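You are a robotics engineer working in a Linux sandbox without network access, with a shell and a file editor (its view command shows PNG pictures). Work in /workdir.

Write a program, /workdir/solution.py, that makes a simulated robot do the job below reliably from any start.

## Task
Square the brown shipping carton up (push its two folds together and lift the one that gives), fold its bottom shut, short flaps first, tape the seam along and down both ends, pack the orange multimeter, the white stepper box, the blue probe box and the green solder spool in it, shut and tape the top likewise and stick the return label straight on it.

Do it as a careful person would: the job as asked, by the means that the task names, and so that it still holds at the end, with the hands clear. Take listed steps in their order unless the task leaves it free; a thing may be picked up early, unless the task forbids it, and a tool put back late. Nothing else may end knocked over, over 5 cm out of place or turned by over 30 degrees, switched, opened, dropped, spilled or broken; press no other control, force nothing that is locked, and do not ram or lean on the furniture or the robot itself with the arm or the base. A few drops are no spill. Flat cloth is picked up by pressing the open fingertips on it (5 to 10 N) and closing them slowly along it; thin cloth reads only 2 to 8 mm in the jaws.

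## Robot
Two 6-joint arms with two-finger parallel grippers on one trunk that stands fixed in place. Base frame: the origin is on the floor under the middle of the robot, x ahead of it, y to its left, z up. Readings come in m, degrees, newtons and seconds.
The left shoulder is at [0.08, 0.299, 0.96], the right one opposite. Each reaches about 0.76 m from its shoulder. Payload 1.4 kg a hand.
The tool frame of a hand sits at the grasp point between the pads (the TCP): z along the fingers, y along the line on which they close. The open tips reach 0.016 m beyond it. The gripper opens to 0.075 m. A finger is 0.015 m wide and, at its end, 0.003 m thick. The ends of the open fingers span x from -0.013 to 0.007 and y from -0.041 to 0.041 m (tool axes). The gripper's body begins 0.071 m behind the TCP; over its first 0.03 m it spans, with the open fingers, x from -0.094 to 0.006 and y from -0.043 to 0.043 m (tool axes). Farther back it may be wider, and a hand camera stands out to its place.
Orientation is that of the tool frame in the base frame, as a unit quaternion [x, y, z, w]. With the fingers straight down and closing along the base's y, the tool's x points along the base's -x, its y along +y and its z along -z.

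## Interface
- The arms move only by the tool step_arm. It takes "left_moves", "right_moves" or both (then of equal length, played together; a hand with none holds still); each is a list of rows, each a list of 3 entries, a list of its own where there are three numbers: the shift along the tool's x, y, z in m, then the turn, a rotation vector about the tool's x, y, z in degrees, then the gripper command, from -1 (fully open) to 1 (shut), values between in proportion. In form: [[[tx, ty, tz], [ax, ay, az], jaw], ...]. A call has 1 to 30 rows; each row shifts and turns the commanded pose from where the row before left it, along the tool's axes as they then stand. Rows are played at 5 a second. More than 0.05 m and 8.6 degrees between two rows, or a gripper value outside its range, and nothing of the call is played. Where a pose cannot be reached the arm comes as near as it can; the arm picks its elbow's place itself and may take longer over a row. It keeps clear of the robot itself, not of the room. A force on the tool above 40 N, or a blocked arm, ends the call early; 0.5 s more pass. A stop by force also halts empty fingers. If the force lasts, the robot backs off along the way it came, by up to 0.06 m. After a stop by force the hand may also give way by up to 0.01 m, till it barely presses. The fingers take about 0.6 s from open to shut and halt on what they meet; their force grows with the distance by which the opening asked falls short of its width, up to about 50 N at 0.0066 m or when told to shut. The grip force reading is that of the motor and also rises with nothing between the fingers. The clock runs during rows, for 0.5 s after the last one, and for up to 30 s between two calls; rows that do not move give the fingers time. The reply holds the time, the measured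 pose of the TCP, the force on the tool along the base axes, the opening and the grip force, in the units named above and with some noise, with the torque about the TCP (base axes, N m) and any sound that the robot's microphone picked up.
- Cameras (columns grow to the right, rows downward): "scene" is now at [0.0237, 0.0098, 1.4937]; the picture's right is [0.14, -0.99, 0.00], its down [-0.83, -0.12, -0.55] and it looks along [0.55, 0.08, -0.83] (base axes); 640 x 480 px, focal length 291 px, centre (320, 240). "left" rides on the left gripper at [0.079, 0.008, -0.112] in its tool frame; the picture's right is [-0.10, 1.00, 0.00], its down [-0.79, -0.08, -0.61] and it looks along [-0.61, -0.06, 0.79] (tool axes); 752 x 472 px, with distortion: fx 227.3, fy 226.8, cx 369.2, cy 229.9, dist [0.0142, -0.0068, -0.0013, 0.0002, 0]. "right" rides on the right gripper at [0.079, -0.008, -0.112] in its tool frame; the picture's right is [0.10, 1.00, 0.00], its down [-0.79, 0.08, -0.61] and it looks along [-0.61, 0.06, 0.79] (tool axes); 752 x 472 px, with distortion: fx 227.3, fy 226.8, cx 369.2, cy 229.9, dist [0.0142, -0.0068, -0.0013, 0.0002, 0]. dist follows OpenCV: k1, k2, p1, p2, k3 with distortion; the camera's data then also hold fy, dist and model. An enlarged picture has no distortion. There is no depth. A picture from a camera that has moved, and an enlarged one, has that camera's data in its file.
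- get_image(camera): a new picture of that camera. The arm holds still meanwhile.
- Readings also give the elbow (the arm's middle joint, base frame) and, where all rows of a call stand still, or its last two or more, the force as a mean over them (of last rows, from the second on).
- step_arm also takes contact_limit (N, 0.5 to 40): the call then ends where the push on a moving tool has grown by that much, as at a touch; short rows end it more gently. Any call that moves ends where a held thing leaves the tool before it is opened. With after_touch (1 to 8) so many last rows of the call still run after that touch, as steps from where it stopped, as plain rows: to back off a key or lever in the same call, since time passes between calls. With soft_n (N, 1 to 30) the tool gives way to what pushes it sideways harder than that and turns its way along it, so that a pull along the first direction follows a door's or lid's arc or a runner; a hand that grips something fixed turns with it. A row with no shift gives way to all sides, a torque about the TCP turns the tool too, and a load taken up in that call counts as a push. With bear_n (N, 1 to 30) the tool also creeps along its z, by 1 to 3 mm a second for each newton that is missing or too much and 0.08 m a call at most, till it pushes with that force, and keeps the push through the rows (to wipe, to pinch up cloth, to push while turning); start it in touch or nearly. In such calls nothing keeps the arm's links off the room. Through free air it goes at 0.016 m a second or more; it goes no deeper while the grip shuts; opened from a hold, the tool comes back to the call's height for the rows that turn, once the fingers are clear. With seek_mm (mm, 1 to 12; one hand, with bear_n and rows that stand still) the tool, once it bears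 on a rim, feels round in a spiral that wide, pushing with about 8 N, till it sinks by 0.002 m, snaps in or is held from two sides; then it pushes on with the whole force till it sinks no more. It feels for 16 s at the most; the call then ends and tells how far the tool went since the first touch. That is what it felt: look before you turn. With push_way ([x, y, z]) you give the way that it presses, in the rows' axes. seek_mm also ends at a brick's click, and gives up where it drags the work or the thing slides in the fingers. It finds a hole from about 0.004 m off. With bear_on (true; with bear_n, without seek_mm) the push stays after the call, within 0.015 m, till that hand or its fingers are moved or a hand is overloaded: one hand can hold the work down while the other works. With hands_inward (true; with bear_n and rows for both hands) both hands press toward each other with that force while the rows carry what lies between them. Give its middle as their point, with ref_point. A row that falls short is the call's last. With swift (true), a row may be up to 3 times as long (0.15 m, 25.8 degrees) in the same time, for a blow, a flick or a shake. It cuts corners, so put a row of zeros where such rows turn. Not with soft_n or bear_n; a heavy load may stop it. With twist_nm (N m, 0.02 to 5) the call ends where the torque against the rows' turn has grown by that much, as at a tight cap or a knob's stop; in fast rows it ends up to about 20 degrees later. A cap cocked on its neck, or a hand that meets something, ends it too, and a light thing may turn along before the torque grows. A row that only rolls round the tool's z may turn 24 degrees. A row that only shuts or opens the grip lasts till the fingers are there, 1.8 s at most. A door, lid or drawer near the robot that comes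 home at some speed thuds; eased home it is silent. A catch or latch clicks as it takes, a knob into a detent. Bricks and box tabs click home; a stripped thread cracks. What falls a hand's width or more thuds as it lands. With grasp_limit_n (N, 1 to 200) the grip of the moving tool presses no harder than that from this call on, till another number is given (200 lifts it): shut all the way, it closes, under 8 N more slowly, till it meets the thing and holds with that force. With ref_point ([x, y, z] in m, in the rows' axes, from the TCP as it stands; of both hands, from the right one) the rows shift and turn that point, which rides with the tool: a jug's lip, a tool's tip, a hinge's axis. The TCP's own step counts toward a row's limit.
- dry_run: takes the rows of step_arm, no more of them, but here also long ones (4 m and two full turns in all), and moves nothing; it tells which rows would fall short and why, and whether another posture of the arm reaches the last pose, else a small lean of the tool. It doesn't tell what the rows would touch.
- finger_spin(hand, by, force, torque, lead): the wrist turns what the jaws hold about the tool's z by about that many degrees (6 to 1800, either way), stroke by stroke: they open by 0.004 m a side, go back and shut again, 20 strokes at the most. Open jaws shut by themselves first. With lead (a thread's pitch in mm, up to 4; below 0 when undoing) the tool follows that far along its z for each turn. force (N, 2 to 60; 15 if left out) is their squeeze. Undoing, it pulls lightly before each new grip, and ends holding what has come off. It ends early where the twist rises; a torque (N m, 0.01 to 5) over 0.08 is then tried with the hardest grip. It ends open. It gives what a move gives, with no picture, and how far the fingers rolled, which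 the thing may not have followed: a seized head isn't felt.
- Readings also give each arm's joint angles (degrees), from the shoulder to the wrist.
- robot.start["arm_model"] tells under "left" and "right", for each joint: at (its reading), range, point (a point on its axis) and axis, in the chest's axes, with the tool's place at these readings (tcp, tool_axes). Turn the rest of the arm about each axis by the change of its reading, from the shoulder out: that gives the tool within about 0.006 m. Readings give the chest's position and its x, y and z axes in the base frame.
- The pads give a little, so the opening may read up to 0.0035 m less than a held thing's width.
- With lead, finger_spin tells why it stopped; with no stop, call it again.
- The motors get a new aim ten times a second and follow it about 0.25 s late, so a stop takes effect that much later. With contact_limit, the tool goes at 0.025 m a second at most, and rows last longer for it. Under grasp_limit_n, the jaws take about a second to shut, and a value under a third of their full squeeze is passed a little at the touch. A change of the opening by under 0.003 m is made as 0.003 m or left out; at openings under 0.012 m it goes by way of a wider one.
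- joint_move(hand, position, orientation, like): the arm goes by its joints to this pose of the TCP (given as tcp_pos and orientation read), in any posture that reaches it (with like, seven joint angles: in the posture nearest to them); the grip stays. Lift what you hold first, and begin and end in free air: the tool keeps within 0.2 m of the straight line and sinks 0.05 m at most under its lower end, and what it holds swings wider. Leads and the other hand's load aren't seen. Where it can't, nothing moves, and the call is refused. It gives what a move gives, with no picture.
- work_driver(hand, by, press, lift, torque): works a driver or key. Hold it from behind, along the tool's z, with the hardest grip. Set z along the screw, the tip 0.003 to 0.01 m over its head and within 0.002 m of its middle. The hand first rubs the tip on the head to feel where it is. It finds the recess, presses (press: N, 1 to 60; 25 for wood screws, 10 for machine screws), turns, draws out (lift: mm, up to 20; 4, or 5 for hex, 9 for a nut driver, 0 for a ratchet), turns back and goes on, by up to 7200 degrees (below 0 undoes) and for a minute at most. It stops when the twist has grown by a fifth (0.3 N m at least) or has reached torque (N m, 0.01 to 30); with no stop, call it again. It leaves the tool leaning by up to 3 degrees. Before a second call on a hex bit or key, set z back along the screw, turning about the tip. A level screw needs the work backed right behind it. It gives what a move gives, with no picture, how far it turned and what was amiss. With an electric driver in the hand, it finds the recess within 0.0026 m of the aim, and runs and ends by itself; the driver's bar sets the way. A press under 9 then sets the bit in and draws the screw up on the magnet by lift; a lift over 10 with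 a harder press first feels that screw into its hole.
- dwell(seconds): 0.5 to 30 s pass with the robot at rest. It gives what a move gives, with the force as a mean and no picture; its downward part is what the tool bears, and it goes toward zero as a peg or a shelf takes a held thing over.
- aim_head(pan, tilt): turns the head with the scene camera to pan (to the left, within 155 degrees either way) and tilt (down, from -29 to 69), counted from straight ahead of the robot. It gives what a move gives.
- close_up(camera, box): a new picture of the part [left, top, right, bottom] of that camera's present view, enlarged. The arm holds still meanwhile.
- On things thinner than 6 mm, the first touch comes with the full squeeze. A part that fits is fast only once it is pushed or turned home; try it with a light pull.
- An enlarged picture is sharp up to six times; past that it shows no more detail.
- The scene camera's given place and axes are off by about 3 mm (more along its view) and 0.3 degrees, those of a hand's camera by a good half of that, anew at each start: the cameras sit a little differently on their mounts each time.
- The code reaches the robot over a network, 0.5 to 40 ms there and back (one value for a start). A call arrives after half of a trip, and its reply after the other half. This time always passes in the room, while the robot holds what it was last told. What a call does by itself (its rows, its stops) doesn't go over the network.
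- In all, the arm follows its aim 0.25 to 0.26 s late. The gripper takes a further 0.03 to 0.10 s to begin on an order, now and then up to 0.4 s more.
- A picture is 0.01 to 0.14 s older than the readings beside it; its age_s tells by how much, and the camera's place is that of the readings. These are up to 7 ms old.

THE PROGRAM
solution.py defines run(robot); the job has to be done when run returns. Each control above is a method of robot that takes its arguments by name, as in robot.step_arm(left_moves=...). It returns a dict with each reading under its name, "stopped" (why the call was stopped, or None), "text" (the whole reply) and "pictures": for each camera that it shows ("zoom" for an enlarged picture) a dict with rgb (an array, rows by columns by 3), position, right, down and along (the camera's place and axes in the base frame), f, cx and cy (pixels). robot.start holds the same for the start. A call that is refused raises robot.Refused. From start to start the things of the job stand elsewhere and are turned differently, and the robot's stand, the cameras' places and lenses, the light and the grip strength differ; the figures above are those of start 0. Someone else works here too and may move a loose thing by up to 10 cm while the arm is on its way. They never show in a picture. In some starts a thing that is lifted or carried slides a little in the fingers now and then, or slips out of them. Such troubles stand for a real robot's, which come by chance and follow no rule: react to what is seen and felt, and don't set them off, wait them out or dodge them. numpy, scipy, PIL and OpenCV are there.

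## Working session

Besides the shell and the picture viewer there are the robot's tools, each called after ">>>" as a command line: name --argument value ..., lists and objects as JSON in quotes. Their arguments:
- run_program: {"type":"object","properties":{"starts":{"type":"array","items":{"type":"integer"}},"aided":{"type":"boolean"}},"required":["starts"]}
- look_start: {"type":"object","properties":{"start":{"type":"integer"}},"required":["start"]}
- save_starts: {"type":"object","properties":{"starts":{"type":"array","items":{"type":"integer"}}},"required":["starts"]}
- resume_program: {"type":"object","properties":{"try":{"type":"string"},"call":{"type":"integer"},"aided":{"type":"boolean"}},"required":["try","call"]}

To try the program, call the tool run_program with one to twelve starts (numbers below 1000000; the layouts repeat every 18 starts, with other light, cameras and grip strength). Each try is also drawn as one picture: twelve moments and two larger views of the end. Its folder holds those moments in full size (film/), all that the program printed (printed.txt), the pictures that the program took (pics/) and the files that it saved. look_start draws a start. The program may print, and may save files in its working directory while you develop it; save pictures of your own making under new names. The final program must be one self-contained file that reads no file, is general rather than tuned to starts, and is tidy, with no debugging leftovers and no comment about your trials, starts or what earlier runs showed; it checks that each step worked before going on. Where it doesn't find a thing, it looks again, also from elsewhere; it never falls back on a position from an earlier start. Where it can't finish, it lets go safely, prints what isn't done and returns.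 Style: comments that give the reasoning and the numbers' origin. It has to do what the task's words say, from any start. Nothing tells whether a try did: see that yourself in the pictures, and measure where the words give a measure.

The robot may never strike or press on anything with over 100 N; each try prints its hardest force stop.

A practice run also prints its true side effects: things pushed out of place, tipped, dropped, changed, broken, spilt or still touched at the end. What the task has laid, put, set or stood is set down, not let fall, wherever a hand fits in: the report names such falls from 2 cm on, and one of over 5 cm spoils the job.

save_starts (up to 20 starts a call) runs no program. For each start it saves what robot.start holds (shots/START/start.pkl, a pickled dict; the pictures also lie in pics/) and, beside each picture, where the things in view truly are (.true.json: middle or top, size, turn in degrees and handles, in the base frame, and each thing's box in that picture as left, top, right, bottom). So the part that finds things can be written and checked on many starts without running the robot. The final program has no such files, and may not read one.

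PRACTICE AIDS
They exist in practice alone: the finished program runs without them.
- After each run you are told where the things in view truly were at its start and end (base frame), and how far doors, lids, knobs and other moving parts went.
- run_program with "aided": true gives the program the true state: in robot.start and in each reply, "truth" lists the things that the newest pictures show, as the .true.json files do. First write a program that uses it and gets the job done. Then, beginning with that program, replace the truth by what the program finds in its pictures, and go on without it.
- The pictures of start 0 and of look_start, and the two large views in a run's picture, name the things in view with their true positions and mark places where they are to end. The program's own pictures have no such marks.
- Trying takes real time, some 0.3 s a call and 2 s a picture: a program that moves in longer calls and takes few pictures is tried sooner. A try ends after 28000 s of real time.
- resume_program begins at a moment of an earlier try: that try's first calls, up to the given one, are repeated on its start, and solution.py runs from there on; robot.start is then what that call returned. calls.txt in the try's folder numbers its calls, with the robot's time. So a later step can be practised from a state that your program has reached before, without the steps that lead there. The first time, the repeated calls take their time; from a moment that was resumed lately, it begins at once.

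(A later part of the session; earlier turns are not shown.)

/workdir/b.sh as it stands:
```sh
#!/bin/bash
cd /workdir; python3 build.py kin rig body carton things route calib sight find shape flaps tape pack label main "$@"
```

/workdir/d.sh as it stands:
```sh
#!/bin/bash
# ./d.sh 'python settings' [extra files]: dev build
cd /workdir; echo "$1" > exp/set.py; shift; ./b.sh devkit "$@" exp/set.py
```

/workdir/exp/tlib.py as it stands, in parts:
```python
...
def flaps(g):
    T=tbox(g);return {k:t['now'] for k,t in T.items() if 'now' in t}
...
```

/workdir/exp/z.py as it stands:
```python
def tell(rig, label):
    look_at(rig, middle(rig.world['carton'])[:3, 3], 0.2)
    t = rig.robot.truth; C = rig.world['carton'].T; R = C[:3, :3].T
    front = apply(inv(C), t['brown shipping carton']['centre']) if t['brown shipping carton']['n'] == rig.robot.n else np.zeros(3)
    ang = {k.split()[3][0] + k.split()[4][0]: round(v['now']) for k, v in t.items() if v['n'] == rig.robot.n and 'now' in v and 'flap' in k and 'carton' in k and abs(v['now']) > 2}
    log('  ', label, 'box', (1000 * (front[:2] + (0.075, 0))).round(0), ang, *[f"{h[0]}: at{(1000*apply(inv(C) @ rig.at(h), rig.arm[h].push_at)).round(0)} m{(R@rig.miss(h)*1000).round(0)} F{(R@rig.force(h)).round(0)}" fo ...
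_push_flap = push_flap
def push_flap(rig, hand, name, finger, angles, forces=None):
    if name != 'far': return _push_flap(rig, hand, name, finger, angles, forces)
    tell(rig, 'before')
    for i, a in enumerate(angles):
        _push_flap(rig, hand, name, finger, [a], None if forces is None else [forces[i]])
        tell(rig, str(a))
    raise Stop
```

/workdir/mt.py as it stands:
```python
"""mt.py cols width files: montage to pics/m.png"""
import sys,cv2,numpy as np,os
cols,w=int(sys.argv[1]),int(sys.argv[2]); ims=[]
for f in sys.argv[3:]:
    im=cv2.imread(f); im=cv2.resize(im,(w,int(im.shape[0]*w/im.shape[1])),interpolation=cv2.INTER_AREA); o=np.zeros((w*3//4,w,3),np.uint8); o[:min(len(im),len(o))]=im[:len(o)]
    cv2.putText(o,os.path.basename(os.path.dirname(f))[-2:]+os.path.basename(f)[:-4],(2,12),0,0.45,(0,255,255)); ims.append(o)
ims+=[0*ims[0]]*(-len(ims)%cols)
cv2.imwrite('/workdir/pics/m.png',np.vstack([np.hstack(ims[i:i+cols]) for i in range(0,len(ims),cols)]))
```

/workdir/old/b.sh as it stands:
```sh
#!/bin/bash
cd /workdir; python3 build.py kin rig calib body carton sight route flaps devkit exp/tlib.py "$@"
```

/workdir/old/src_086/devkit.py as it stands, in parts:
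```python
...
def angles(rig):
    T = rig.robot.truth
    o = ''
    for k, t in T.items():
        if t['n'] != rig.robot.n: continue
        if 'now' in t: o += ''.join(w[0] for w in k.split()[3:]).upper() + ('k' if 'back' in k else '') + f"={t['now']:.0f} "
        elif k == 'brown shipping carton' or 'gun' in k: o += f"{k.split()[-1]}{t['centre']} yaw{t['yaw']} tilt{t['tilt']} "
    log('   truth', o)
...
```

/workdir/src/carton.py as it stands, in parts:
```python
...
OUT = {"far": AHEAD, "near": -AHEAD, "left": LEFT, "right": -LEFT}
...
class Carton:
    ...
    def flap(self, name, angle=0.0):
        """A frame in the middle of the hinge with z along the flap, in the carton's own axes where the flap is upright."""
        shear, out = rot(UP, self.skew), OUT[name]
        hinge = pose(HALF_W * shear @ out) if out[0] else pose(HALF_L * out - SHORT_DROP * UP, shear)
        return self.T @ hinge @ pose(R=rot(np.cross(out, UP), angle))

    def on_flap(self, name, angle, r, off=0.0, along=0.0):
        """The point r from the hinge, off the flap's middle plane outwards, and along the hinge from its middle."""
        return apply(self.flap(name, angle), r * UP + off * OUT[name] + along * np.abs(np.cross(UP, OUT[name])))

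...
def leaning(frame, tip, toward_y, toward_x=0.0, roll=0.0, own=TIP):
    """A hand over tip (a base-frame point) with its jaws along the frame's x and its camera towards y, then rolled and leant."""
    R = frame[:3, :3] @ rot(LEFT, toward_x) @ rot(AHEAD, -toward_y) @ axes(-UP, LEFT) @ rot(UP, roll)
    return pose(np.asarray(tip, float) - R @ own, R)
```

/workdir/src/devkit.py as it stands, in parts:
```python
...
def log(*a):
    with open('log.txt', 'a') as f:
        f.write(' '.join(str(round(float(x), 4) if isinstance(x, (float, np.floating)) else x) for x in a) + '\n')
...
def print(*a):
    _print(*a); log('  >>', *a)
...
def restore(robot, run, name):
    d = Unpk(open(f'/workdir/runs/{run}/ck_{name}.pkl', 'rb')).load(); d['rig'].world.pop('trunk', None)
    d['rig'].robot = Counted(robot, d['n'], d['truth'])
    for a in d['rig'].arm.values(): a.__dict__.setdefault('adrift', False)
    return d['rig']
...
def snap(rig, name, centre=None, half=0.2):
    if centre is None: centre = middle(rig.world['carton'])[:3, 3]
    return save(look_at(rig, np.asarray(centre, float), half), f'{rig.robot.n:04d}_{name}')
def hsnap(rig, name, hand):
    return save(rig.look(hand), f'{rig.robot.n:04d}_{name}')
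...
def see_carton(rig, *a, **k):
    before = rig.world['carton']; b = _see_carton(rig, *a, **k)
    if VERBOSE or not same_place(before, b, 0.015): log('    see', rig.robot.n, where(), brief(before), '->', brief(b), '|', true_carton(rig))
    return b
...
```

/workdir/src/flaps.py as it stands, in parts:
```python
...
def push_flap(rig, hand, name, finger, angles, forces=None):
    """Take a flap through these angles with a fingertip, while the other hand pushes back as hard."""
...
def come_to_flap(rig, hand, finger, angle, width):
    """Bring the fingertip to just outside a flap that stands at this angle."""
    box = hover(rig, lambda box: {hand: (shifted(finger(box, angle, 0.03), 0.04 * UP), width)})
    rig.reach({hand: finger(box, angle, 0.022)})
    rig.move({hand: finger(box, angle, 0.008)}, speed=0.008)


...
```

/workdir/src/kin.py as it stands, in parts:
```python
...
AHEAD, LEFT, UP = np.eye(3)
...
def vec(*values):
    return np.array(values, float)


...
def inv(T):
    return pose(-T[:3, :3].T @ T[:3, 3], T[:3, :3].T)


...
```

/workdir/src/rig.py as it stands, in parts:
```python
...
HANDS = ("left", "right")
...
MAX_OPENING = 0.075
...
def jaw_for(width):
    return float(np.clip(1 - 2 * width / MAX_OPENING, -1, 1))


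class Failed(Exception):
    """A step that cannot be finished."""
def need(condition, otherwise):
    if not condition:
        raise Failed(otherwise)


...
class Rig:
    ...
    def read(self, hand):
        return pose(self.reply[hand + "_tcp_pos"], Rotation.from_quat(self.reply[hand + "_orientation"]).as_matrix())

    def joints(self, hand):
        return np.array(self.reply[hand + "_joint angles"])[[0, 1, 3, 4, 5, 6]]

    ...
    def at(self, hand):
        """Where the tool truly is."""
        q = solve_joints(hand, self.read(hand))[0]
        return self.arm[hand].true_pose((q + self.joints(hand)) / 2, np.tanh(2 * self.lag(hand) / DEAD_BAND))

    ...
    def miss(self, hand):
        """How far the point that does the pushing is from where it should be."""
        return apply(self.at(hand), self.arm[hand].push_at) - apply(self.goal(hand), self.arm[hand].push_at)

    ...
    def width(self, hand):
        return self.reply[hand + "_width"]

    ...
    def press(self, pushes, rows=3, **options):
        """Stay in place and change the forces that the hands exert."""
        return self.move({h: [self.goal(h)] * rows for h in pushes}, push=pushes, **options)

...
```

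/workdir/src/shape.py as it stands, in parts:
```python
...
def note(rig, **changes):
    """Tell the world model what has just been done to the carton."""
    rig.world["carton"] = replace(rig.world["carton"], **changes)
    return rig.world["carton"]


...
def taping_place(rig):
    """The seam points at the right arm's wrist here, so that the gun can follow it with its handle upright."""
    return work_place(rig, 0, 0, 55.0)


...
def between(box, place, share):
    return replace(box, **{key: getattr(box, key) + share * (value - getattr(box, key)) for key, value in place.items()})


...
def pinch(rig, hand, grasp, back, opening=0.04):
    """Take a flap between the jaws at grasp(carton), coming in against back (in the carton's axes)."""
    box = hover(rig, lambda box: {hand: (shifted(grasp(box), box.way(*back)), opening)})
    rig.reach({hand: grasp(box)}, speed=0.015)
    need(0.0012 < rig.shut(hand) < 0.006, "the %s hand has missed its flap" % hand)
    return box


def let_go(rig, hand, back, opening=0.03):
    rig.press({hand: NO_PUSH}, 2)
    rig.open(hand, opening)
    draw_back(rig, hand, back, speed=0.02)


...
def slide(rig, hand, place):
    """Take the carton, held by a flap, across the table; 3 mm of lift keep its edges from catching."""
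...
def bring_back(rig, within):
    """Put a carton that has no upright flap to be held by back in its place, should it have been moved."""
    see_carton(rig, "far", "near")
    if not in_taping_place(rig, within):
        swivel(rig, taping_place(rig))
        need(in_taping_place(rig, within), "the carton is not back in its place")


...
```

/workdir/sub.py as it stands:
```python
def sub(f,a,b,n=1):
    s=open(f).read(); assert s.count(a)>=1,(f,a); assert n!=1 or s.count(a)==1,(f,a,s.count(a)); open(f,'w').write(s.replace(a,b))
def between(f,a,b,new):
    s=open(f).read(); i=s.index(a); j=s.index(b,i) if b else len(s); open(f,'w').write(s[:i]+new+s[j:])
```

```bash
cd /workdir && cat runs/158_start59/log.txt | cut -c1-230
```

```text
== 5 crease the bottom's long flaps [call 294 t 605]
   before box [ 4. -2.] {'lb': 82, 'bb': 33, 'rb': 88} l: at[56. 32. 54.] m[-2.  1.  0.] F[ 3. -6.  2.] r: at[-75.   7.  36.] m[ 1. -1.  1.] F[ 2. -3.  7.]
   45 box [ 4. -2.] {'lb': 84, 'bb': 46, 'rb': 88} l: at[45. 31. 44.] m[ 5. -1.  2.] F[4. 1. 6.] r: at[-75.   7.  36.] m[ 1. -1.  1.] F[ 0. -3.  7.]
   60 box [ 4. -2.] {'lb': 86, 'bb': 55, 'rb': 89} l: at[34. 26. 40.] m[ 4. -5.  9.] F[4. 1. 6.] r: at[-75.   7.  36.] m[ 1. -1.  1.] F[ 2. -4.  8.]
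   75 box [ 4. -2.] {'lb': 88, 'bb': 73} l: at[22. 28. 25.] m[ 1. -3.  6.] F[2. 0. 8.] r: at[-75.   7.  36.] m[ 1. -1.  1.] F[-3. -2.  4.]
   90 box [ 4. -2.] {'lb': 90, 'bb': 90, 'rb': 90} l: at[13. 32.  6.] m[-1.  1.  2.] F[ 2.  1. 12.] r: at[-76.   7.  36.] m[ 0. -1.  1.] F[-1. -2.  4.]
   90 box [ 4. -2.] {'lb': 90, 'bb': 90, 'rb': 90} l: at[13. 32.  6.] m[-1.  1.  2.] F[ 2.  1. 11.] r: at[-76.   7.  36.] m[ 0. -1.  1.] F[-2. -3.  4.]
```

```bash
cd /workdir && python3 - <<'EOF'
from sub import *
sub('exp/z.py', """    for i, a in enumerate(angles):
        _push_flap(rig, hand, name, finger, [a], None if forces is None else [forces[i]])
        tell(rig, str(a))
""", """    for part in PARTS:
        _push_flap(rig, hand, name, finger, angles[part], forces[part])
        tell(rig, str(angles[part]))
""")
EOF
./d.sh 'FROM, UNTIL, TRIES, VERBOSE = ("157_start59", "5"), 5, 1, False; PARTS = (slice(0, 3), slice(3, 5))' exp/z.py
```

```text
(no output)
```

>>> resume_program --try "157_start59" --call 294 --aided true

```text
start 59: the program ran to its end; ended at 647 s after 22 calls; force stops 0; side effects: pc carton back bottom is still touched; pc carton front bottom is still touched; picture: runs/159_start59/film.png
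truly, at the start (base frame, m): brown shipping carton middle [0.34, 0.013, 0.742], turned -86.0 degrees; orange multimeter middle [0.475, 0.228, 0.755], turned -163.0 degrees; brown shipping carton inside top [0.301, 0.01, 0.818], turned -86.0 degrees; white stepper box middle [0.349, 0.25, 0.759], turned -44.0 degrees; blue probe box middle [0.374, 0.361, 0.752], turned 50.0 degrees; green solder spool middle [0.411, -0.458, 0.754], turned -84.0 degrees; return label middle [0.584, 0.27, 0.815], turned -96.0 degrees; white sleeve middle [0.349, 0.564, 0.762], turned 90.0 degrees; white sleeve middle [0.349, 0.538, 0.762], turned 90.0 degrees; white sleeve middle [0.349, 0.512, 0.762], turned 90.0 degrees; white sleeve middle [0.349, 0.486, 0.762], turned 90.0 degrees; brown shipping carton front bottom flap middle [0.256, 0.007, 0.742], turned to 0.0 degrees (shut 90.0, open 0.0); red thumb nut middle [0.308, 0.634, 0.746], turned -90.0 degrees; ball castor middle [0.394, 0.525, 0.765], turned -90.0 degrees; brown shipping carton left bottom flap middle [0.258, 0.042, 0.748], turned to 0.0 degrees (shut 90.0, open 0.0); brown shipping carton back bottom flap middle [0.267, -0.143, 0.751], turned to 0.0 degrees (shut 90.0, open 0.0)
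truly, at the end (base frame, m): brown shipping carton middle [0.408, -0.095, 0.861], turned -35.0 degrees; orange multimeter middle [0.475, 0.228, 0.755], turned -163.0 degrees; brown shipping carton inside top [0.452, -0.032, 0.901], turned -35.0 degrees; white stepper box middle [0.349, 0.25, 0.759], turned -44.0 degrees; blue probe box middle [0.374, 0.361, 0.752], turned 50.0 degrees; return label middle [0.584, 0.27, 0.815], turned -96.0 degrees; brown shipping carton front bottom flap middle [0.408, -0.095, 0.945], turned to -0.3 degrees (shut 90.0, open 0.0); brown shipping carton back bottom flap middle [0.479, -0.004, 0.907], turned to 90.3 degrees (shut 90.0, open 0.0); brown shipping carton left bottom flap middle [0.393, 0.007, 0.903], turned to 90.0 degrees (shut 90.0, open 0.0); brown shipping carton back wall middle [0.501, 0.028, 0.861], turned to 92.6 degrees (shut 90.0, open 0.0); brown shipping carton left wall middle [0.363, 0.031, 0.861], turned to 87.4 degrees (shut 90.0, open 0.0); brown shipping carton right bottom flap middle [0.516, -0.074, 0.903], turned to 90.0 degrees (shut 90.0, open 0.0); brown shipping carton back top flap middle [0.501, 0.027, 0.778], turned to 0.4 degrees (shut 90.0, open 0.0); brown shipping carton left top flap middle [0.363, 0.031, 0.781], turned to 0.0 degrees (shut 90.0, open 0.0); brown shipping carton right wall middle [0.546, -0.097, 0.861], turned to 87.4 degrees (shut 90.0, open 0.0); brown shipping carton front top flap middle [0.408, -0.094, 0.778], turned to 1.1 degrees (shut 90.0, open 0.0)
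truly, parts that move: brown shipping carton front bottom flap turns from 90 (shut) to 0 (open) degrees: 0 at the start, -1.3 to 0 on the way, -0.3 at the end; brown shipping carton left bottom flap turns from 90 (shut) to 0 (open) degrees: 0 at the start, 0 to 90 on the way, 90 at the end; brown shipping carton back bottom flap turns from 90 (shut) to 0 (open) degrees: 0 at the start, 0 to 90.3 on the way, 90.3 at the end; brown shipping carton right bottom flap turns from 90 (shut) to 0 (open) degrees: 87.9 at the start, 87.8 to 90 on the way, 90 at the end; brown shipping carton right wall turns from 90 (shut) to 0 (open) degrees: 88 at the start, 87.4 to 88 on the way, 87.4 at the end; brown shipping carton back wall turns from 90 (shut) to 0 (open) degrees: 92 at the start, 92 to 92.6 on the way, 92.6 at the end; brown shipping carton left wall turns from 90 (shut) to 0 (open) degrees: 88 at the start, 87.4 to 88 on the way, 87.4 at the end; brown shipping carton front top flap turns from 90 (shut) to 0 (open) degrees: 0.7 at the start, 0.7 to 1.1 on the way, 1.1 at the end
```

```bash
cd /workdir && cat runs/159_start59/log.txt | cut -c1-230
```

```text
== 5 crease the bottom's long flaps [call 294 t 605]
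   before box [ 3. -4.] {'lb': 82, 'bb': 33, 'rb': 88} l: at[56. 32. 53.] m[-2.  1. -0.] F[ 3. -6.  1.] r: at[-76.   5.  35.] m[-1. -1. -0.] F[ 4. -1.  1.]
   (45, 60, 75) box [ 2. -4.] {'lb': 88, 'bb': 73, 'rb': 89} l: at[22. 28. 24.] m[ 1. -4.  5.] F[3. 1. 8.] r: at[-77.   5.  34.] m[-1. -1. -1.] F[ 6. -2.  2.]
   (90, 90) box [ 1. -5.] {'lb': 90, 'bb': 90, 'rb': 90} l: at[15. 31.  5.] m[-0.  0.  1.] F[ 1.  1. 10.] r: at[-78.   3.  33.] m[-3. -3. -2.] F[ 8. -4.  3.]
```

```bash
cd /workdir && ./d.sh 'FROM, UNTIL, TRIES, VERBOSE = ("157_start59", "5"), 5, 1, False; PARTS = (slice(0, 5),)' exp/z.py
```

```text
(no output)
```

>>> resume_program --try "157_start59" --call 294 --aided true

```text
start 59: the program ran to its end; ended at 650 s after 23 calls; force stops 0; side effects: pc carton back bottom is still touched; pc carton front bottom is still touched; picture: runs/160_start59/film.png
truly, at the start (base frame, m): brown shipping carton middle [0.34, 0.013, 0.742], turned -86.0 degrees; orange multimeter middle [0.475, 0.228, 0.755], turned -163.0 degrees; brown shipping carton inside top [0.301, 0.01, 0.818], turned -86.0 degrees; white stepper box middle [0.349, 0.25, 0.759], turned -44.0 degrees; blue probe box middle [0.374, 0.361, 0.752], turned 50.0 degrees; green solder spool middle [0.411, -0.458, 0.754], turned -84.0 degrees; return label middle [0.584, 0.27, 0.815], turned -96.0 degrees; white sleeve middle [0.349, 0.564, 0.762], turned 90.0 degrees; white sleeve middle [0.349, 0.538, 0.762], turned 90.0 degrees; white sleeve middle [0.349, 0.512, 0.762], turned 90.0 degrees; white sleeve middle [0.349, 0.486, 0.762], turned 90.0 degrees; brown shipping carton front bottom flap middle [0.256, 0.007, 0.742], turned to 0.0 degrees (shut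 90.0, open 0.0); red thumb nut middle [0.308, 0.634, 0.746], turned -90.0 degrees; ball castor middle [0.394, 0.525, 0.765], turned -90.0 degrees; brown shipping carton left bottom flap middle [0.258, 0.042, 0.748], turned to 0.0 degrees (shut 90.0, open 0.0); brown shipping carton back bottom flap middle [0.267, -0.143, 0.751], turned to 0.0 degrees (shut 90.0, open 0.0)
truly, at the end (base frame, m): brown shipping carton middle [0.408, -0.094, 0.861], turned -35.0 degrees; orange multimeter middle [0.475, 0.228, 0.755], turned -163.0 degrees; brown shipping carton inside top [0.452, -0.031, 0.901], turned -35.0 degrees; white stepper box middle [0.349, 0.25, 0.759], turned -44.0 degrees; blue probe box middle [0.374, 0.361, 0.752], turned 50.0 degrees; return label middle [0.584, 0.27, 0.815], turned -96.0 degrees; brown shipping carton front bottom flap middle [0.408, -0.094, 0.945], turned to -0.3 degrees (shut 90.0, open 0.0); brown shipping carton back bottom flap middle [0.48, -0.003, 0.907], turned to 90.3 degrees (shut 90.0, open 0.0); brown shipping carton left bottom flap middle [0.393, 0.008, 0.903], turned to 90.0 degrees (shut 90.0, open 0.0); brown shipping carton back wall middle [0.501, 0.028, 0.861], turned to 92.6 degrees (shut 90.0, open 0.0); brown shipping carton left wall middle [0.363, 0.032, 0.861], turned to 87.4 degrees (shut 90.0, open 0.0); brown shipping carton right bottom flap middle [0.516, -0.074, 0.903], turned to 90.0 degrees (shut 90.0, open 0.0); brown shipping carton back top flap middle [0.501, 0.028, 0.778], turned to 0.6 degrees (shut 90.0, open 0.0); brown shipping carton left top flap middle [0.363, 0.032, 0.781], turned to 0.0 degrees (shut 90.0, open 0.0); brown shipping carton right wall middle [0.546, -0.097, 0.861],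 turned to 87.4 degrees (shut 90.0, open 0.0); brown shipping carton front top flap middle [0.409, -0.093, 0.778], turned to 1.0 degrees (shut 90.0, open 0.0)
truly, parts that move: brown shipping carton front bottom flap turns from 90 (shut) to 0 (open) degrees: 0 at the start, -1.3 to 0 on the way, -0.3 at the end; brown shipping carton left bottom flap turns from 90 (shut) to 0 (open) degrees: 0 at the start, 0 to 90 on the way, 90 at the end; brown shipping carton back bottom flap turns from 90 (shut) to 0 (open) degrees: 0 at the start, 0 to 90.3 on the way, 90.3 at the end; brown shipping carton right bottom flap turns from 90 (shut) to 0 (open) degrees: 87.9 at the start, 87.8 to 90 on the way, 90 at the end; brown shipping carton right wall turns from 90 (shut) to 0 (open) degrees: 88 at the start, 87.4 to 88 on the way, 87.4 at the end; brown shipping carton back wall turns from 90 (shut) to 0 (open) degrees: 92 at the start, 92 to 92.6 on the way, 92.6 at the end; brown shipping carton left wall turns from 90 (shut) to 0 (open) degrees: 88 at the start, 87.4 to 88 on the way, 87.4 at the end; brown shipping carton front top flap turns from 90 (shut) to 0 (open) degrees: 0.7 at the start, 0.7 to 1 on the way, 1 at the end
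```

```bash
cd /workdir && cat runs/160_start59/log.txt | cut -c1-230
```

```text
== 5 crease the bottom's long flaps [call 294 t 605]
   before box [ 3. -3.] {'lb': 82, 'bb': 33, 'rb': 88} l: at[58. 34. 51.] m[ 1.  3. -2.] F[ 2. -6.  3.] r: at[-77.   6.  34.] m[-1. -1. -1.] F[-1. -0.  4.]
   (45, 60, 75, 90, 90) box [ 2. -4.] {'lb': 90, 'bb': 90, 'rb': 90} l: at[16. 32.  5.] m[2. 0. 1.] F[ 2.  2. 10.] r: at[-77.   5.  33.] m[-2. -2. -2.] F[-0. -1.  4.]
```

```bash
cd /workdir && sed -i "s/^    tell(rig, 'before')/    pass/" exp/z.py && ./d.sh 'FROM, UNTIL, TRIES, VERBOSE = ("157_start59", "5"), 5, 1, False; PARTS = (slice(0, 5),)' exp/z.py; sed -n '295,322p' runs/157_start59/calls.txt | awk '{printf "%s:%s:%s ", $1, $2, substr($4,1,1)}'; echo; cat runs/160_start59/calls.txt | tail -24| awk '{printf "%s:%s:%s ", $1, $2, substr($4,1,1)}'
```

```text
295:605.0:c 296:605.9:c 297:606.4:c 298:619.7:s 299:620.8:s 300:620.8:c 301:622.9:s 302:624.0:s 303:625.1:s 304:627.0:s 305:627.9:s 306:632.5:s 307:633.6:s 308:634.7:s 309:635.8:s 310:635.8:c 311:636.1:c 312:636.8:c 313:648.0:s 314:648.0:c 315:649.5:s 316:650.6:s 317:651.8:s 318:652.7:s 319:655.9:s 320:655.9:c 321:656.8:s 322:656.8:c 
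294:605.0:c 295:605.0:c 296:605.8:c 297:606.1:c 298:617.8:s 299:618.9:s 300:618.9:c 301:620.9:s 302:622.0:s 303:623.9:s 304:624.8:s 305:629.4:s 306:630.5:s 307:630.5:c 308:640.5:s 309:640.5:c 310:642.1:s 311:643.2:s 312:644.3:s 313:645.4:s 314:646.4:s 315:646.4:c 316:649.5:s 317:649.5:c 
```

>>> resume_program --try "157_start59" --call 294 --aided true

```text
start 59: the program ran to its end; ended at 647 s after 20 calls; force stops 0; side effects: pc carton back is still touched; pc carton back bottom is still touched; pc carton front bottom is still touched; picture: runs/161_start59/film.png
truly, at the start (base frame, m): brown shipping carton middle [0.34, 0.013, 0.742], turned -86.0 degrees; orange multimeter middle [0.475, 0.228, 0.755], turned -163.0 degrees; brown shipping carton inside top [0.301, 0.01, 0.818], turned -86.0 degrees; white stepper box middle [0.349, 0.25, 0.759], turned -44.0 degrees; blue probe box middle [0.374, 0.361, 0.752], turned 50.0 degrees; green solder spool middle [0.411, -0.458, 0.754], turned -84.0 degrees; return label middle [0.584, 0.27, 0.815], turned -96.0 degrees; white sleeve middle [0.349, 0.564, 0.762], turned 90.0 degrees; white sleeve middle [0.349, 0.538, 0.762], turned 90.0 degrees; white sleeve middle [0.349, 0.512, 0.762], turned 90.0 degrees; white sleeve middle [0.349, 0.486, 0.762], turned 90.0 degrees; brown shipping carton front bottom flap middle [0.256, 0.007, 0.742], turned to 0.0 degrees (shut 90.0, open 0.0); red thumb nut middle [0.308, 0.634, 0.746], turned -90.0 degrees; ball castor middle [0.394, 0.525, 0.765], turned -90.0 degrees; brown shipping carton left bottom flap middle [0.258, 0.042, 0.748], turned to 0.0 degrees (shut 90.0, open 0.0); brown shipping carton back bottom flap middle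 [0.267, -0.143, 0.751], turned to 0.0 degrees (shut 90.0, open 0.0)
truly, at the end (base frame, m): brown shipping carton middle [0.408, -0.092, 0.861], turned -35.0 degrees; orange multimeter middle [0.475, 0.228, 0.755], turned -163.0 degrees; brown shipping carton inside top [0.452, -0.029, 0.901], turned -35.0 degrees; white stepper box middle [0.349, 0.25, 0.759], turned -44.0 degrees; blue probe box middle [0.374, 0.361, 0.752], turned 50.0 degrees; return label middle [0.584, 0.27, 0.815], turned -96.0 degrees; brown shipping carton front bottom flap middle [0.408, -0.092, 0.945], turned to -0.5 degrees (shut 90.0, open 0.0); brown shipping carton back bottom flap middle [0.48, -0.001, 0.907], turned to 90.3 degrees (shut 90.0, open 0.0); brown shipping carton left bottom flap middle [0.394, 0.01, 0.903], turned to 90.0 degrees (shut 90.0, open 0.0); brown shipping carton back wall middle [0.502, 0.03, 0.861], turned to 92.6 degrees (shut 90.0, open 0.0); brown shipping carton left wall middle [0.363, 0.034, 0.861], turned to 87.4 degrees (shut 90.0, open 0.0); brown shipping carton right bottom flap middle [0.516, -0.072, 0.903], turned to 90.0 degrees (shut 90.0, open 0.0); brown shipping carton back top flap middle [0.501, 0.03, 0.778], turned to 0.9 degrees (shut 90.0, open 0.0); brown shipping carton left top flap middle [0.363, 0.034, 0.781], turned to 0.0 degrees (shut 90.0, open 0.0); brown shipping carton right wall middle [0.547, -0.095, 0.861], turned to 87.4 degrees (shut 90.0, open 0.0); brown shipping carton front top flap middle [0.409, -0.091, 0.778], turned to 0.8 degrees (shut 90.0, open 0.0)
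truly, parts that move: brown shipping carton front bottom flap turns from 90 (shut) to 0 (open) degrees: 0 at the start, -1.3 to 0 on the way, -0.5 at the end; brown shipping carton left bottom flap turns from 90 (shut) to 0 (open) degrees: 0 at the start, 0 to 90 on the way, 90 at the end; brown shipping carton back bottom flap turns from 90 (shut) to 0 (open) degrees: 0 at the start, 0 to 90.3 on the way, 90.3 at the end; brown shipping carton right bottom flap turns from 90 (shut) to 0 (open) degrees: 87.9 at the start, 87.8 to 90 on the way, 90 at the end; brown shipping carton right wall turns from 90 (shut) to 0 (open) degrees: 88 at the start, 87.4 to 88 on the way, 87.4 at the end; brown shipping carton back wall turns from 90 (shut) to 0 (open) degrees: 92 at the start, 92 to 92.6 on the way, 92.6 at the end; brown shipping carton left wall turns from 90 (shut) to 0 (open) degrees: 88 at the start, 87.4 to 88 on the way, 87.4 at the end; brown shipping carton front top flap turns from 90 (shut) to 0 (open) degrees: 0.7 at the start, 0.6 to 0.8 on the way, 0.8 at the end
```

```bash
cd /workdir && cat runs/161_start59/log.txt | cut -c1-230
```

```text
== 5 crease the bottom's long flaps [call 294 t 605]
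   (45, 60, 75, 90, 90) box [ 3. -4.] {'lb': 90, 'bb': 90, 'rb': 90} l: at[13. 33.  6.] m[-2.  2.  2.] F[ 2.  3. 11.] r: at[-76.   5.  33.] m[ 0. -1. -2.] F[-2.  1.  3.]
```

```bash
cd /workdir && cat runs/158_start59/calls.txt | tail -33| awk '{printf "%s:%s:%s ", $1, $2, substr($4,1,1)}' | head -c 330; echo; cat > solution.py <<'EOF'
def run(robot):
    r = robot.get_image(camera="scene")
    print([(t['name'][22:], t.get('now', t['centre'])) for t in r['truth'] if 'carton' in t['name']])
    print(r['left_tcp_pos'], r['right_tcp_pos'], r['left_joint angles'], r['left_width'], r['right_width'])
EOF
ls runs/157_start59 | head -30
```

```text
294:605.0:c 295:605.0:c 296:606.0:c 297:606.4:c 298:619.1:s 299:620.2:s 300:620.2:c 301:622.2:s 302:623.3:s 303:625.2:s 304:626.1:s 305:630.7:s 306:631.8:s 307:632.9:s 308:634.0:s 309:634.0:c 310:634.2:c 311:634.8:c 312:645.4:s 313:645.4:c 314:646.9:s 315:647.8:s 316:647.9:c 317:649.0:s 318:649.0:c 319:650.1:s 320:650.1:c 321:65
calls.txt
ck_0.pkl
ck_1.pkl
ck_2.pkl
ck_3.pkl
ck_4.pkl
ck_5.pkl
film
film.png
log.txt
pics
printed.txt
s_0183_step1.json
s_0183_step1.png
s_0204_step2.json
s_0204_step2.png
s_0230_step3.json
s_0230_step3.png
s_0294_step4.json
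s_0294_step4.png
s_0320_push_flap1745.json
s_0320_push_flap1745.png
s_0322_shut_long_flaps1860.json
s_0322_shut_long_flaps1860.png
s_0339_mishap.json
s_0339_mishap.png
s_0340_mishap_left.json
s_0340_mishap_left.png
s_0341_mishap_right.json
s_0341_mishap_right.png
```

>>> resume_program --try "157_start59" --call 319 --aided true

```text
start 59: the program crashed; ended at 656 s after 1 calls; force stops 0; side effects: pc carton back bottom is still touched; pc carton front bottom is still touched; picture: runs/162_start59/film.png
truly, at the start (base frame, m): brown shipping carton middle [0.34, 0.013, 0.742], turned -86.0 degrees; orange multimeter middle [0.475, 0.228, 0.755], turned -163.0 degrees; brown shipping carton inside top [0.301, 0.01, 0.818], turned -86.0 degrees; white stepper box middle [0.349, 0.25, 0.759], turned -44.0 degrees; blue probe box middle [0.374, 0.361, 0.752], turned 50.0 degrees; green solder spool middle [0.411, -0.458, 0.754], turned -84.0 degrees; return label middle [0.584, 0.27, 0.815], turned -96.0 degrees; white sleeve middle [0.349, 0.564, 0.762], turned 90.0 degrees; white sleeve middle [0.349, 0.538, 0.762], turned 90.0 degrees; white sleeve middle [0.349, 0.512, 0.762], turned 90.0 degrees; white sleeve middle [0.349, 0.486, 0.762], turned 90.0 degrees; brown shipping carton front bottom flap middle [0.256, 0.007, 0.742], turned to 0.0 degrees (shut 90.0, open 0.0); red thumb nut middle [0.308, 0.634, 0.746], turned -90.0 degrees; ball castor middle [0.394, 0.525, 0.765], turned -90.0 degrees; brown shipping carton left bottom flap middle [0.258, 0.042, 0.748], turned to 0.0 degrees (shut 90.0, open 0.0); brown shipping carton back bottom flap middle [0.267, -0.143, 0.751], turned to 0.0 degrees (shut 90.0, open 0.0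)
truly, at the end (base frame, m): brown shipping carton middle [0.397, -0.107, 0.86], turned -36.0 degrees; orange multimeter middle [0.475, 0.228, 0.755], turned -163.0 degrees; brown shipping carton inside top [0.442, -0.045, 0.9], turned -36.0 degrees; white stepper box middle [0.349, 0.25, 0.759], turned -44.0 degrees; blue probe box middle [0.374, 0.361, 0.752], turned 50.0 degrees; return label middle [0.584, 0.27, 0.815], turned -96.0 degrees; brown shipping carton front bottom flap middle [0.398, -0.105, 0.944], turned to 4.3 degrees (shut 90.0, open 0.0); brown shipping carton back bottom flap middle [0.474, -0.011, 0.93], turned to 51.7 degrees (shut 90.0, open 0.0); brown shipping carton back wall middle [0.492, 0.014, 0.861], turned to 92.4 degrees (shut 90.0, open 0.0); brown shipping carton left bottom flap middle [0.383, -0.005, 0.906], turned to 85.2 degrees (shut 90.0, open 0.0); brown shipping carton right bottom flap middle [0.505, -0.089, 0.903], turned to 88.7 degrees (shut 90.0, open 0.0); brown shipping carton left wall middle [0.354, 0.019, 0.861], turned to 87.5 degrees (shut 90.0, open 0.0); brown shipping carton back top flap middle [0.494, 0.017, 0.778], turned to -4.3 degrees (shut 90.0, open 0.0); brown shipping carton right wall middle [0.535, -0.112, 0.861], turned to 87.5 degrees (shut 90.0, open 0.0); brown shipping carton front top flap middle [0.402, -0.101, 0.777], turned to 11.0 degrees (shut 90.0, open 0.0); brown shipping carton left top flap middle [0.354, 0.019, 0.781], turned to 0.0 degrees (shut 90.0, open 0.0)
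truly, parts that move: brown shipping carton front bottom flap turns from 90 (shut) to 0 (open) degrees: 0 at the start, -1.3 to 4.3 on the way, 4.3 at the end; brown shipping carton left bottom flap turns from 90 (shut) to 0 (open) degrees: 0 at the start, 0 to 85.2 on the way, 85.2 at the end; brown shipping carton back bottom flap turns from 90 (shut) to 0 (open) degrees: 0 at the start, 0 to 51.7 on the way, 51.7 at the end; brown shipping carton right bottom flap turns from 90 (shut) to 0 (open) degrees: 87.9 at the start, 87.8 to 88.7 on the way, 88.7 at the end; brown shipping carton right wall turns from 90 (shut) to 0 (open) degrees: 88 at the start, 87.5 to 88 on the way, 87.5 at the end; brown shipping carton back wall turns from 90 (shut) to 0 (open) degrees: 92 at the start, 92 to 92.4 on the way, 92.4 at the end; brown shipping carton left wall turns from 90 (shut) to 0 (open) degrees: 88 at the start, 87.5 to 88 on the way, 87.5 at the end; brown shipping carton front top flap turns from 90 (shut) to 0 (open) degrees: 0.7 at the start, 0.7 to 11 on the way, 11 at the end
Traceback (most recent call last):
  File "solution.py", line 3, in run
    print([(t['name'][22:], t.get('now', t['centre'])) for t in r['truth'] if 'carton' in t['name']])
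                                         ~^^^^^^^^^^
KeyError: 'centre'
```

```bash
cd /workdir && cat >> exp/z.py <<'EOF'
def probe(robot):
    rig = restore(robot, "157_start59", "5"); rig.reply = robot.start
    note(rig, x=0.446, y=-0.030, yaw=55.4)
    rig.arm['left'].push_at = vec(0, -0.039, 0.016)
    for h in HANDS: rig.arm[h].aim = rig.read(h); rig.arm[h].goal = rig.at(h)
    tell(rig, 'probe'); snap(rig, 'probe', half=0.16); hsnap(rig, 'probe_l', 'left')
    C = rig.world['carton'].T
    log(rig.joints('left'), rig.joints('right'), rig.width('left'), rig.width('right'), (inv(C) @ rig.at('left')).round(3), rig.arm['left'].zero, rig.arm['right'].zero)
EOF
./d.sh 'run = probe' exp/z.py
```

```text
(no output)
```

>>> resume_program --try "157_start59" --call 318 --aided true

```text
start 59: the program ran to its end; ended at 653 s after 3 calls; force stops 0; side effects: pc carton front bottom is still touched; picture: runs/163_start59/film.png
truly, at the start (base frame, m): brown shipping carton middle [0.34, 0.013, 0.742], turned -86.0 degrees; orange multimeter middle [0.475, 0.228, 0.755], turned -163.0 degrees; brown shipping carton inside top [0.301, 0.01, 0.818], turned -86.0 degrees; white stepper box middle [0.349, 0.25, 0.759], turned -44.0 degrees; blue probe box middle [0.374, 0.361, 0.752], turned 50.0 degrees; green solder spool middle [0.411, -0.458, 0.754], turned -84.0 degrees; return label middle [0.584, 0.27, 0.815], turned -96.0 degrees; white sleeve middle [0.349, 0.564, 0.762], turned 90.0 degrees; white sleeve middle [0.349, 0.538, 0.762], turned 90.0 degrees; white sleeve middle [0.349, 0.512, 0.762], turned 90.0 degrees; white sleeve middle [0.349, 0.486, 0.762], turned 90.0 degrees; brown shipping carton front bottom flap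 middle [0.256, 0.007, 0.742], turned to 0.0 degrees (shut 90.0, open 0.0); red thumb nut middle [0.308, 0.634, 0.746], turned -90.0 degrees; ball castor middle [0.394, 0.525, 0.765], turned -90.0 degrees; brown shipping carton left bottom flap middle [0.258, 0.042, 0.748], turned to 0.0 degrees (shut 90.0, open 0.0); brown shipping carton back bottom flap middle [0.267, -0.143, 0.751], turned to 0.0 degrees (shut 90.0, open 0.0)
truly, at the end (base frame, m): brown shipping carton middle [0.409, -0.091, 0.862], turned -35.0 degrees; orange multimeter middle [0.475, 0.228, 0.755], turned -163.0 degrees; brown shipping carton inside top [0.453, -0.029, 0.901], turned -35.0 degrees; white stepper box middle [0.349, 0.25, 0.759], turned -44.0 degrees; blue probe box middle [0.374, 0.361, 0.752], turned 50.0 degrees; return label middle [0.584, 0.27, 0.815], turned -96.0 degrees; brown shipping carton front bottom flap middle [0.408, -0.091, 0.945], turned to 0.0 degrees (shut 90.0, open 0.0); brown shipping carton back bottom flap middle [0.489, 0.014, 0.94], turned to 33.0 degrees (shut 90.0, open 0.0); brown shipping carton left bottom flap middle [0.394, 0.012, 0.909], turned to 82.1 degrees (shut 90.0, open 0.0); brown shipping carton back wall middle [0.502, 0.031, 0.862], turned to 92.0 degrees (shut 90.0, open 0.0); brown shipping carton right bottom flap middle [0.516, -0.072, 0.905], turned to 87.8 degrees (shut 90.0, open 0.0); brown shipping carton left wall middle [0.364, 0.035, 0.862], turned to 88.0 degrees (shut 90.0, open 0.0); brown shipping carton right wall middle [0.546, -0.095, 0.862], turned to 88.0 degrees (shut 90.0, open 0.0); brown shipping carton front top flap middle [0.409, -0.091, 0.778], turned to 0.8 degrees (shut 90.0, open 0.0); brown shipping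 carton back top flap middle [0.502, 0.031, 0.778], turned to 0.9 degrees (shut 90.0, open 0.0); brown shipping carton left top flap middle [0.364, 0.035, 0.782], turned to 0.0 degrees (shut 90.0, open 0.0)
truly, parts that move: brown shipping carton front bottom flap turns from 90 (shut) to 0 (open) degrees: 0 at the start, -1.3 to 0.1 on the way, 0 at the end; brown shipping carton left bottom flap turns from 90 (shut) to 0 (open) degrees: 0 at the start, 0 to 82.3 on the way, 82.1 at the end; brown shipping carton back bottom flap turns from 90 (shut) to 0 (open) degrees: 0 at the start, 0 to 33.5 on the way, 33 at the end; brown shipping carton right bottom flap turns from 90 (shut) to 0 (open) degrees: 87.9 at the start, 87.8 to 87.9 on the way, 87.8 at the end; brown shipping carton right wall turns from 90 (shut) to 0 (open) degrees: 88 at the start, 88 to 88 on the way, 88 at the end; brown shipping carton back wall turns from 90 (shut) to 0 (open) degrees: 92 at the start, 92 to 92 on the way, 92 at the end; brown shipping carton left wall turns from 90 (shut) to 0 (open) degrees: 88 at the start, 88 to 88 on the way, 88 at the end; brown shipping carton front top flap turns from 90 (shut) to 0 (open) degrees: 0.7 at the start, 0.7 to 0.8 on the way, 0.8 at the end
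```

```bash
cd /workdir && cat runs/163_start59/log.txt | cut -c1-230; python3 mt.py 2 700 runs/163_start59/s_*.png
```

```text
   probe box [ 4. -4.] {'lb': 82, 'bb': 33, 'rb': 88} l: at[54. 31. 52.] m[0. 0. 0.] F[ 3. -8.  1.] r: at[-77.  50.  77.] m[0. 0. 0.] F[-2.  1.  4.]
[ 22.7  13.8 103.8  15.4  70.9   1.2] [  34.9   28.3   72.6   80.6   84.2 -111.3] 0.075 0.0026 [[-0.175  0.968 -0.182  0.095]
 [ 0.702 -0.007 -0.712  0.042]
 [-0.691 -0.253 -0.678  0.053]
 [ 0.     0.     0.     1.   ]] [0.125 1.104 0.729 0.908 0.199 0.505] [-0.056  0.635  0.144  0.849 -0.525  0.87 ]
```

View /workdir/pics/m.png

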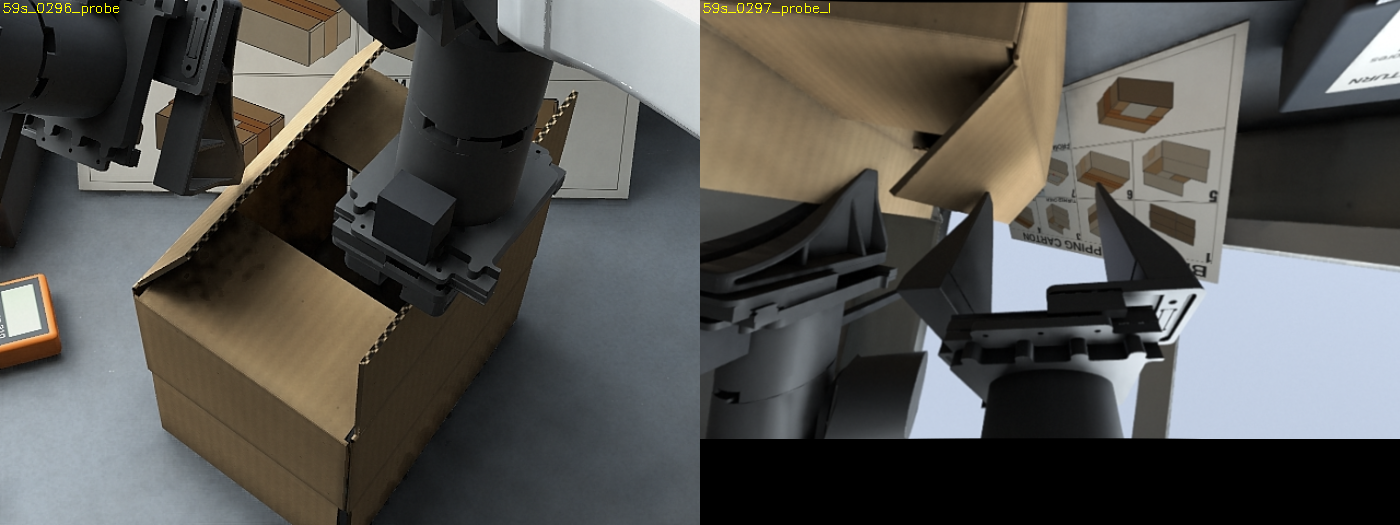

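```bash
cd /workdir && python3 - <<'EOF'
from sub import *
between('src/flaps.py', 'def shut_long_flaps(rig):', '    if upright:\n        let_go(rig, "right", 0.07 * UP)', '''INNER_TIP = vec(0, -0.039, 0.016)


def far_finger(box, angle, off=0.004):
    """The open left hand's inner fingertip on the far flap; it keeps 0.02 m from the edge until the push is straight down."""
    reach = np.interp(angle, (60, 75, 90), (0.056, 0.058, 0.062))
    return leaning(box.T, box.on_flap("far", angle, reach, off, 0.035), 46, np.interp(angle, (0, 90), (10, 25)), 0, INNER_TIP)


def near_finger(box, angle, off=0.005):
    return leaning(box.T, box.on_flap("near", angle, np.interp(angle, (0, 45, 90), (0.051, 0.058, 0.054)), off), -12, -45, -90)


def lay_far_flap(rig):
    """Push the far flap right down with the left hand, which stands ready at it, and keep it there."""
    rig.arm["left"].push_at = INNER_TIP
    push_flap(rig, "left", "far", far_finger, (45, 55), (1.5, 2.5))
    # The flap may wedge on the edges of the short ones here. A finger that went on would slide down to the hinge and
    # shove the carton, so it stays and pushes harder until the flap follows.
    normal = rig.world["carton"].flap("far", 65)[:3, :3] @ OUT["far"]
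    for force in (4, 6, 8, 10, 12):
        push_flap(rig, "left", "far", far_finger, (65, 65), (force, force))
        if rig.miss("left") @ normal < 0.007:
            break
    else:
        raise Failed("the far flap is stuck")
    push_flap(rig, "left", "far", far_finger, (75, 90, 90), (4, 6, 6))
    # The outer finger comes up against the far wall, to take the push on the near flap.
    rig.press({"left": -10 * UP}, 2, jaws={"left": jaw_for(0.064)})
    need(abs(rig.miss("left")[2]) < 0.01 and np.linalg.norm(rig.miss("left")) < 0.025, "the far flap has not gone down")
    note(rig, far=90.0, left=90.0, right=90.0)


def shut_long_flaps(rig):
    """Turn the carton so that the seam suits the tape gun, and crease both long flaps flat."""
    # A far flap that was held down has sprung back by now. The near flap is seen edge-on at the taping place, so its
    # angle is taken from what has been done to it.
    note(rig, far=min(rig.world["carton"].far, 45.0))
    box = see_carton(rig, "far")
    upright = box.near < 20
    if upright:
        pinch(rig, "right", lambda box: leaning(box.flap("near", box.near), box.on_flap("near", box.near, 0.035), -7, 0, 180), (0, 0, 0.06))
        box = slide(rig, "right", taping_place(rig))
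    else:
        bring_back(rig, 0.025)
    # The near flap jams on the short ones unless the far flap holds them right down.
    come_to_flap(rig, "left", far_finger, min(box.far, 40) - 5, MAX_OPENING)
    lay_far_flap(rig)
''')
EOF
sed -n '/^def shut_long_flaps/,$p' src/flaps.py; cat sub.py; grep -n "def bring_back" -B32 -A22 src/shape.py
```

```text
def shut_long_flaps(rig):
    """Turn the carton so that the seam suits the tape gun, and crease both long flaps flat."""
    # A far flap that was held down has sprung back by now. The near flap is seen edge-on at the taping place, so its
    # angle is taken from what has been done to it.
    note(rig, far=min(rig.world["carton"].far, 45.0))
    box = see_carton(rig, "far")
    upright = box.near < 20
    if upright:
        pinch(rig, "right", lambda box: leaning(box.flap("near", box.near), box.on_flap("near", box.near, 0.035), -7, 0, 180), (0, 0, 0.06))
        box = slide(rig, "right", taping_place(rig))
    else:
        bring_back(rig, 0.025)
    # The near flap jams on the short ones unless the far flap holds them right down.
    come_to_flap(rig, "left", far_finger, min(box.far, 40) - 5, MAX_OPENING)
    lay_far_flap(rig)
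    if upright:
        let_go(rig, "right", 0.07 * UP)
    come_to_flap(rig, "right", right_finger, max(0, box.near - 5), 0.0)
    need(lies_shut(rig, "far"), "the far flap has sprung back")
    for angles in ((0, 7, 15), (22, 30), (45, 60), (75, 90, 90)):
        if angles[-1] > box.near:
            push_flap(rig, "right", "near", right_finger, np.maximum(angles, box.near - 5))
    box = note(rig, far=50.0, near=42.0)
    rig.move({"right": [right_finger(box, a) for a in (70, 50, 40)] + [right_finger(box, 40, 0.04)]}, speed=0.01, push={"right": NO_PUSH})
    rig.move({"left": shifted(rig.goal("left"), box.way(0.02, 0, 0.08))}, speed=0.01, push={"left": NO_PUSH}, may_stop=True)
    park(rig, *HANDS)
    need(see_carton(rig, "far", "near").near > 30, "the near flap has not stayed bent")
def sub(f,a,b,n=1):
    s=open(f).read(); assert s.count(a)>=1,(f,a); assert n!=1 or s.count(a)==1,(f,a,s.count(a)); open(f,'w').write(s.replace(a,b))
def between(f,a,b,new):
    s=open(f).read(); i=s.index(a); j=s.index(b,i) if b else len(s); open(f,'w').write(s[:i]+new+s[j:])
320-                                  for cost, angle in enumerate(pitches)], MAX_OPENING, skip=("carton",)) for hand in HANDS}
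321-    need(all(pitch.values()), "the hands cannot clasp the carton")
322-    box = hover(rig, lambda box: {h: (shifted(T, 0.06 * UP), MAX_OPENING) for h, T in both(middle(box), 0.03).items()})
323-    path = places(box)
324-    for hand in HANDS:
325-        rig.arm[hand].push_at = pads[hand]
326-    rig.reach({h: [T, both(middle(box), 0.012)[h]] for h, T in both(middle(box), 0.025).items()}, speed=0.02)
327-    rig.move(both(middle(box), 0), speed=0.004)
328-    rig.press({h: -SIDE[h] * box.way(y=8) for h in HANDS}, 4)
329-    rig.move({h: [both(C, 0)[h] for C in path] for h in HANDS}, speed=0.008, turn=3,
330-             push={h: [-SIDE[h] * 8 * C[:3, 1] for C in path] for h in HANDS})
331-    rig.press(dict.fromkeys(HANDS, NO_PUSH), 4)
332-    rig.move(both(path[-1], 0.025), speed=0.008)
333-    rig.move({h: shifted(T, 0.08 * UP) for h, T in both(path[-1], 0.035).items()})
334-
335-
336-def swivel(rig, place):
337-    """Turn the shut carton on the table, and then shift it."""
338-    def places(box):
339-        turned = [replace(box, yaw=yaw) for yaw in np.linspace(box.yaw, place["yaw"], 6)]
340-        return [middle(b) for b in turned + [replace(box, **place)]]
341-
342-    clasp(rig, (0.024 - HALF_W, 0.022), (60, 40, 30, 22), places)
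343-    note(rig, **place)
344-    park(rig, *HANDS)
345-    return see_carton(rig)
346-
347-
348-def in_taping_place(rig, within):
349-    return same_place(rig.world["carton"], Carton(**taping_place(rig)), within, 300 * within)
350-
351-
352:def bring_back(rig, within):
353-    """Put a carton that has no upright flap to be held by back in its place, should it have been moved."""
354-    see_carton(rig, "far", "near")
355-    if not in_taping_place(rig, within):
356-        swivel(rig, taping_place(rig))
357-        need(in_taping_place(rig, within), "the carton is not back in its place")
358-
359-
360-def tip_over(rig):
361-    """Lay the carton, taped end up, on its far side. Held near its near side, it swings up to 30 degrees ahead of the
362-    hands, so these turn by only 65 degrees and then let it down flat."""
363-    def tipped(box):
364-        return Carton(box.x - 0.04, box.y, box.yaw, -box.skew, lying=True, under=90)
365-
366-    def places(box):
367-        steps = [(pitch, 0.02) for pitch in (0, 10, 20, 30, 45, 55, 65)] + [(65, 0), (65, -0.038)]
368-        return [tumbled(replace(box, x=box.x - 0.02 * pitch / 65), pitch, WALL / 2 + FLAP, lift) for pitch, lift in steps]
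369-
370-    box = rig.world["carton"]
371-    if box.lying or (box := see_carton(rig, otherwise=tipped(box))).lying:
372-        return
373-    if not same_place(box, replace(box, **tumble_place(rig)), 0.03):
374-        need(abs(swivel(rig, tumble_place(rig)).yaw) < 12, "the carton has not turned")
```

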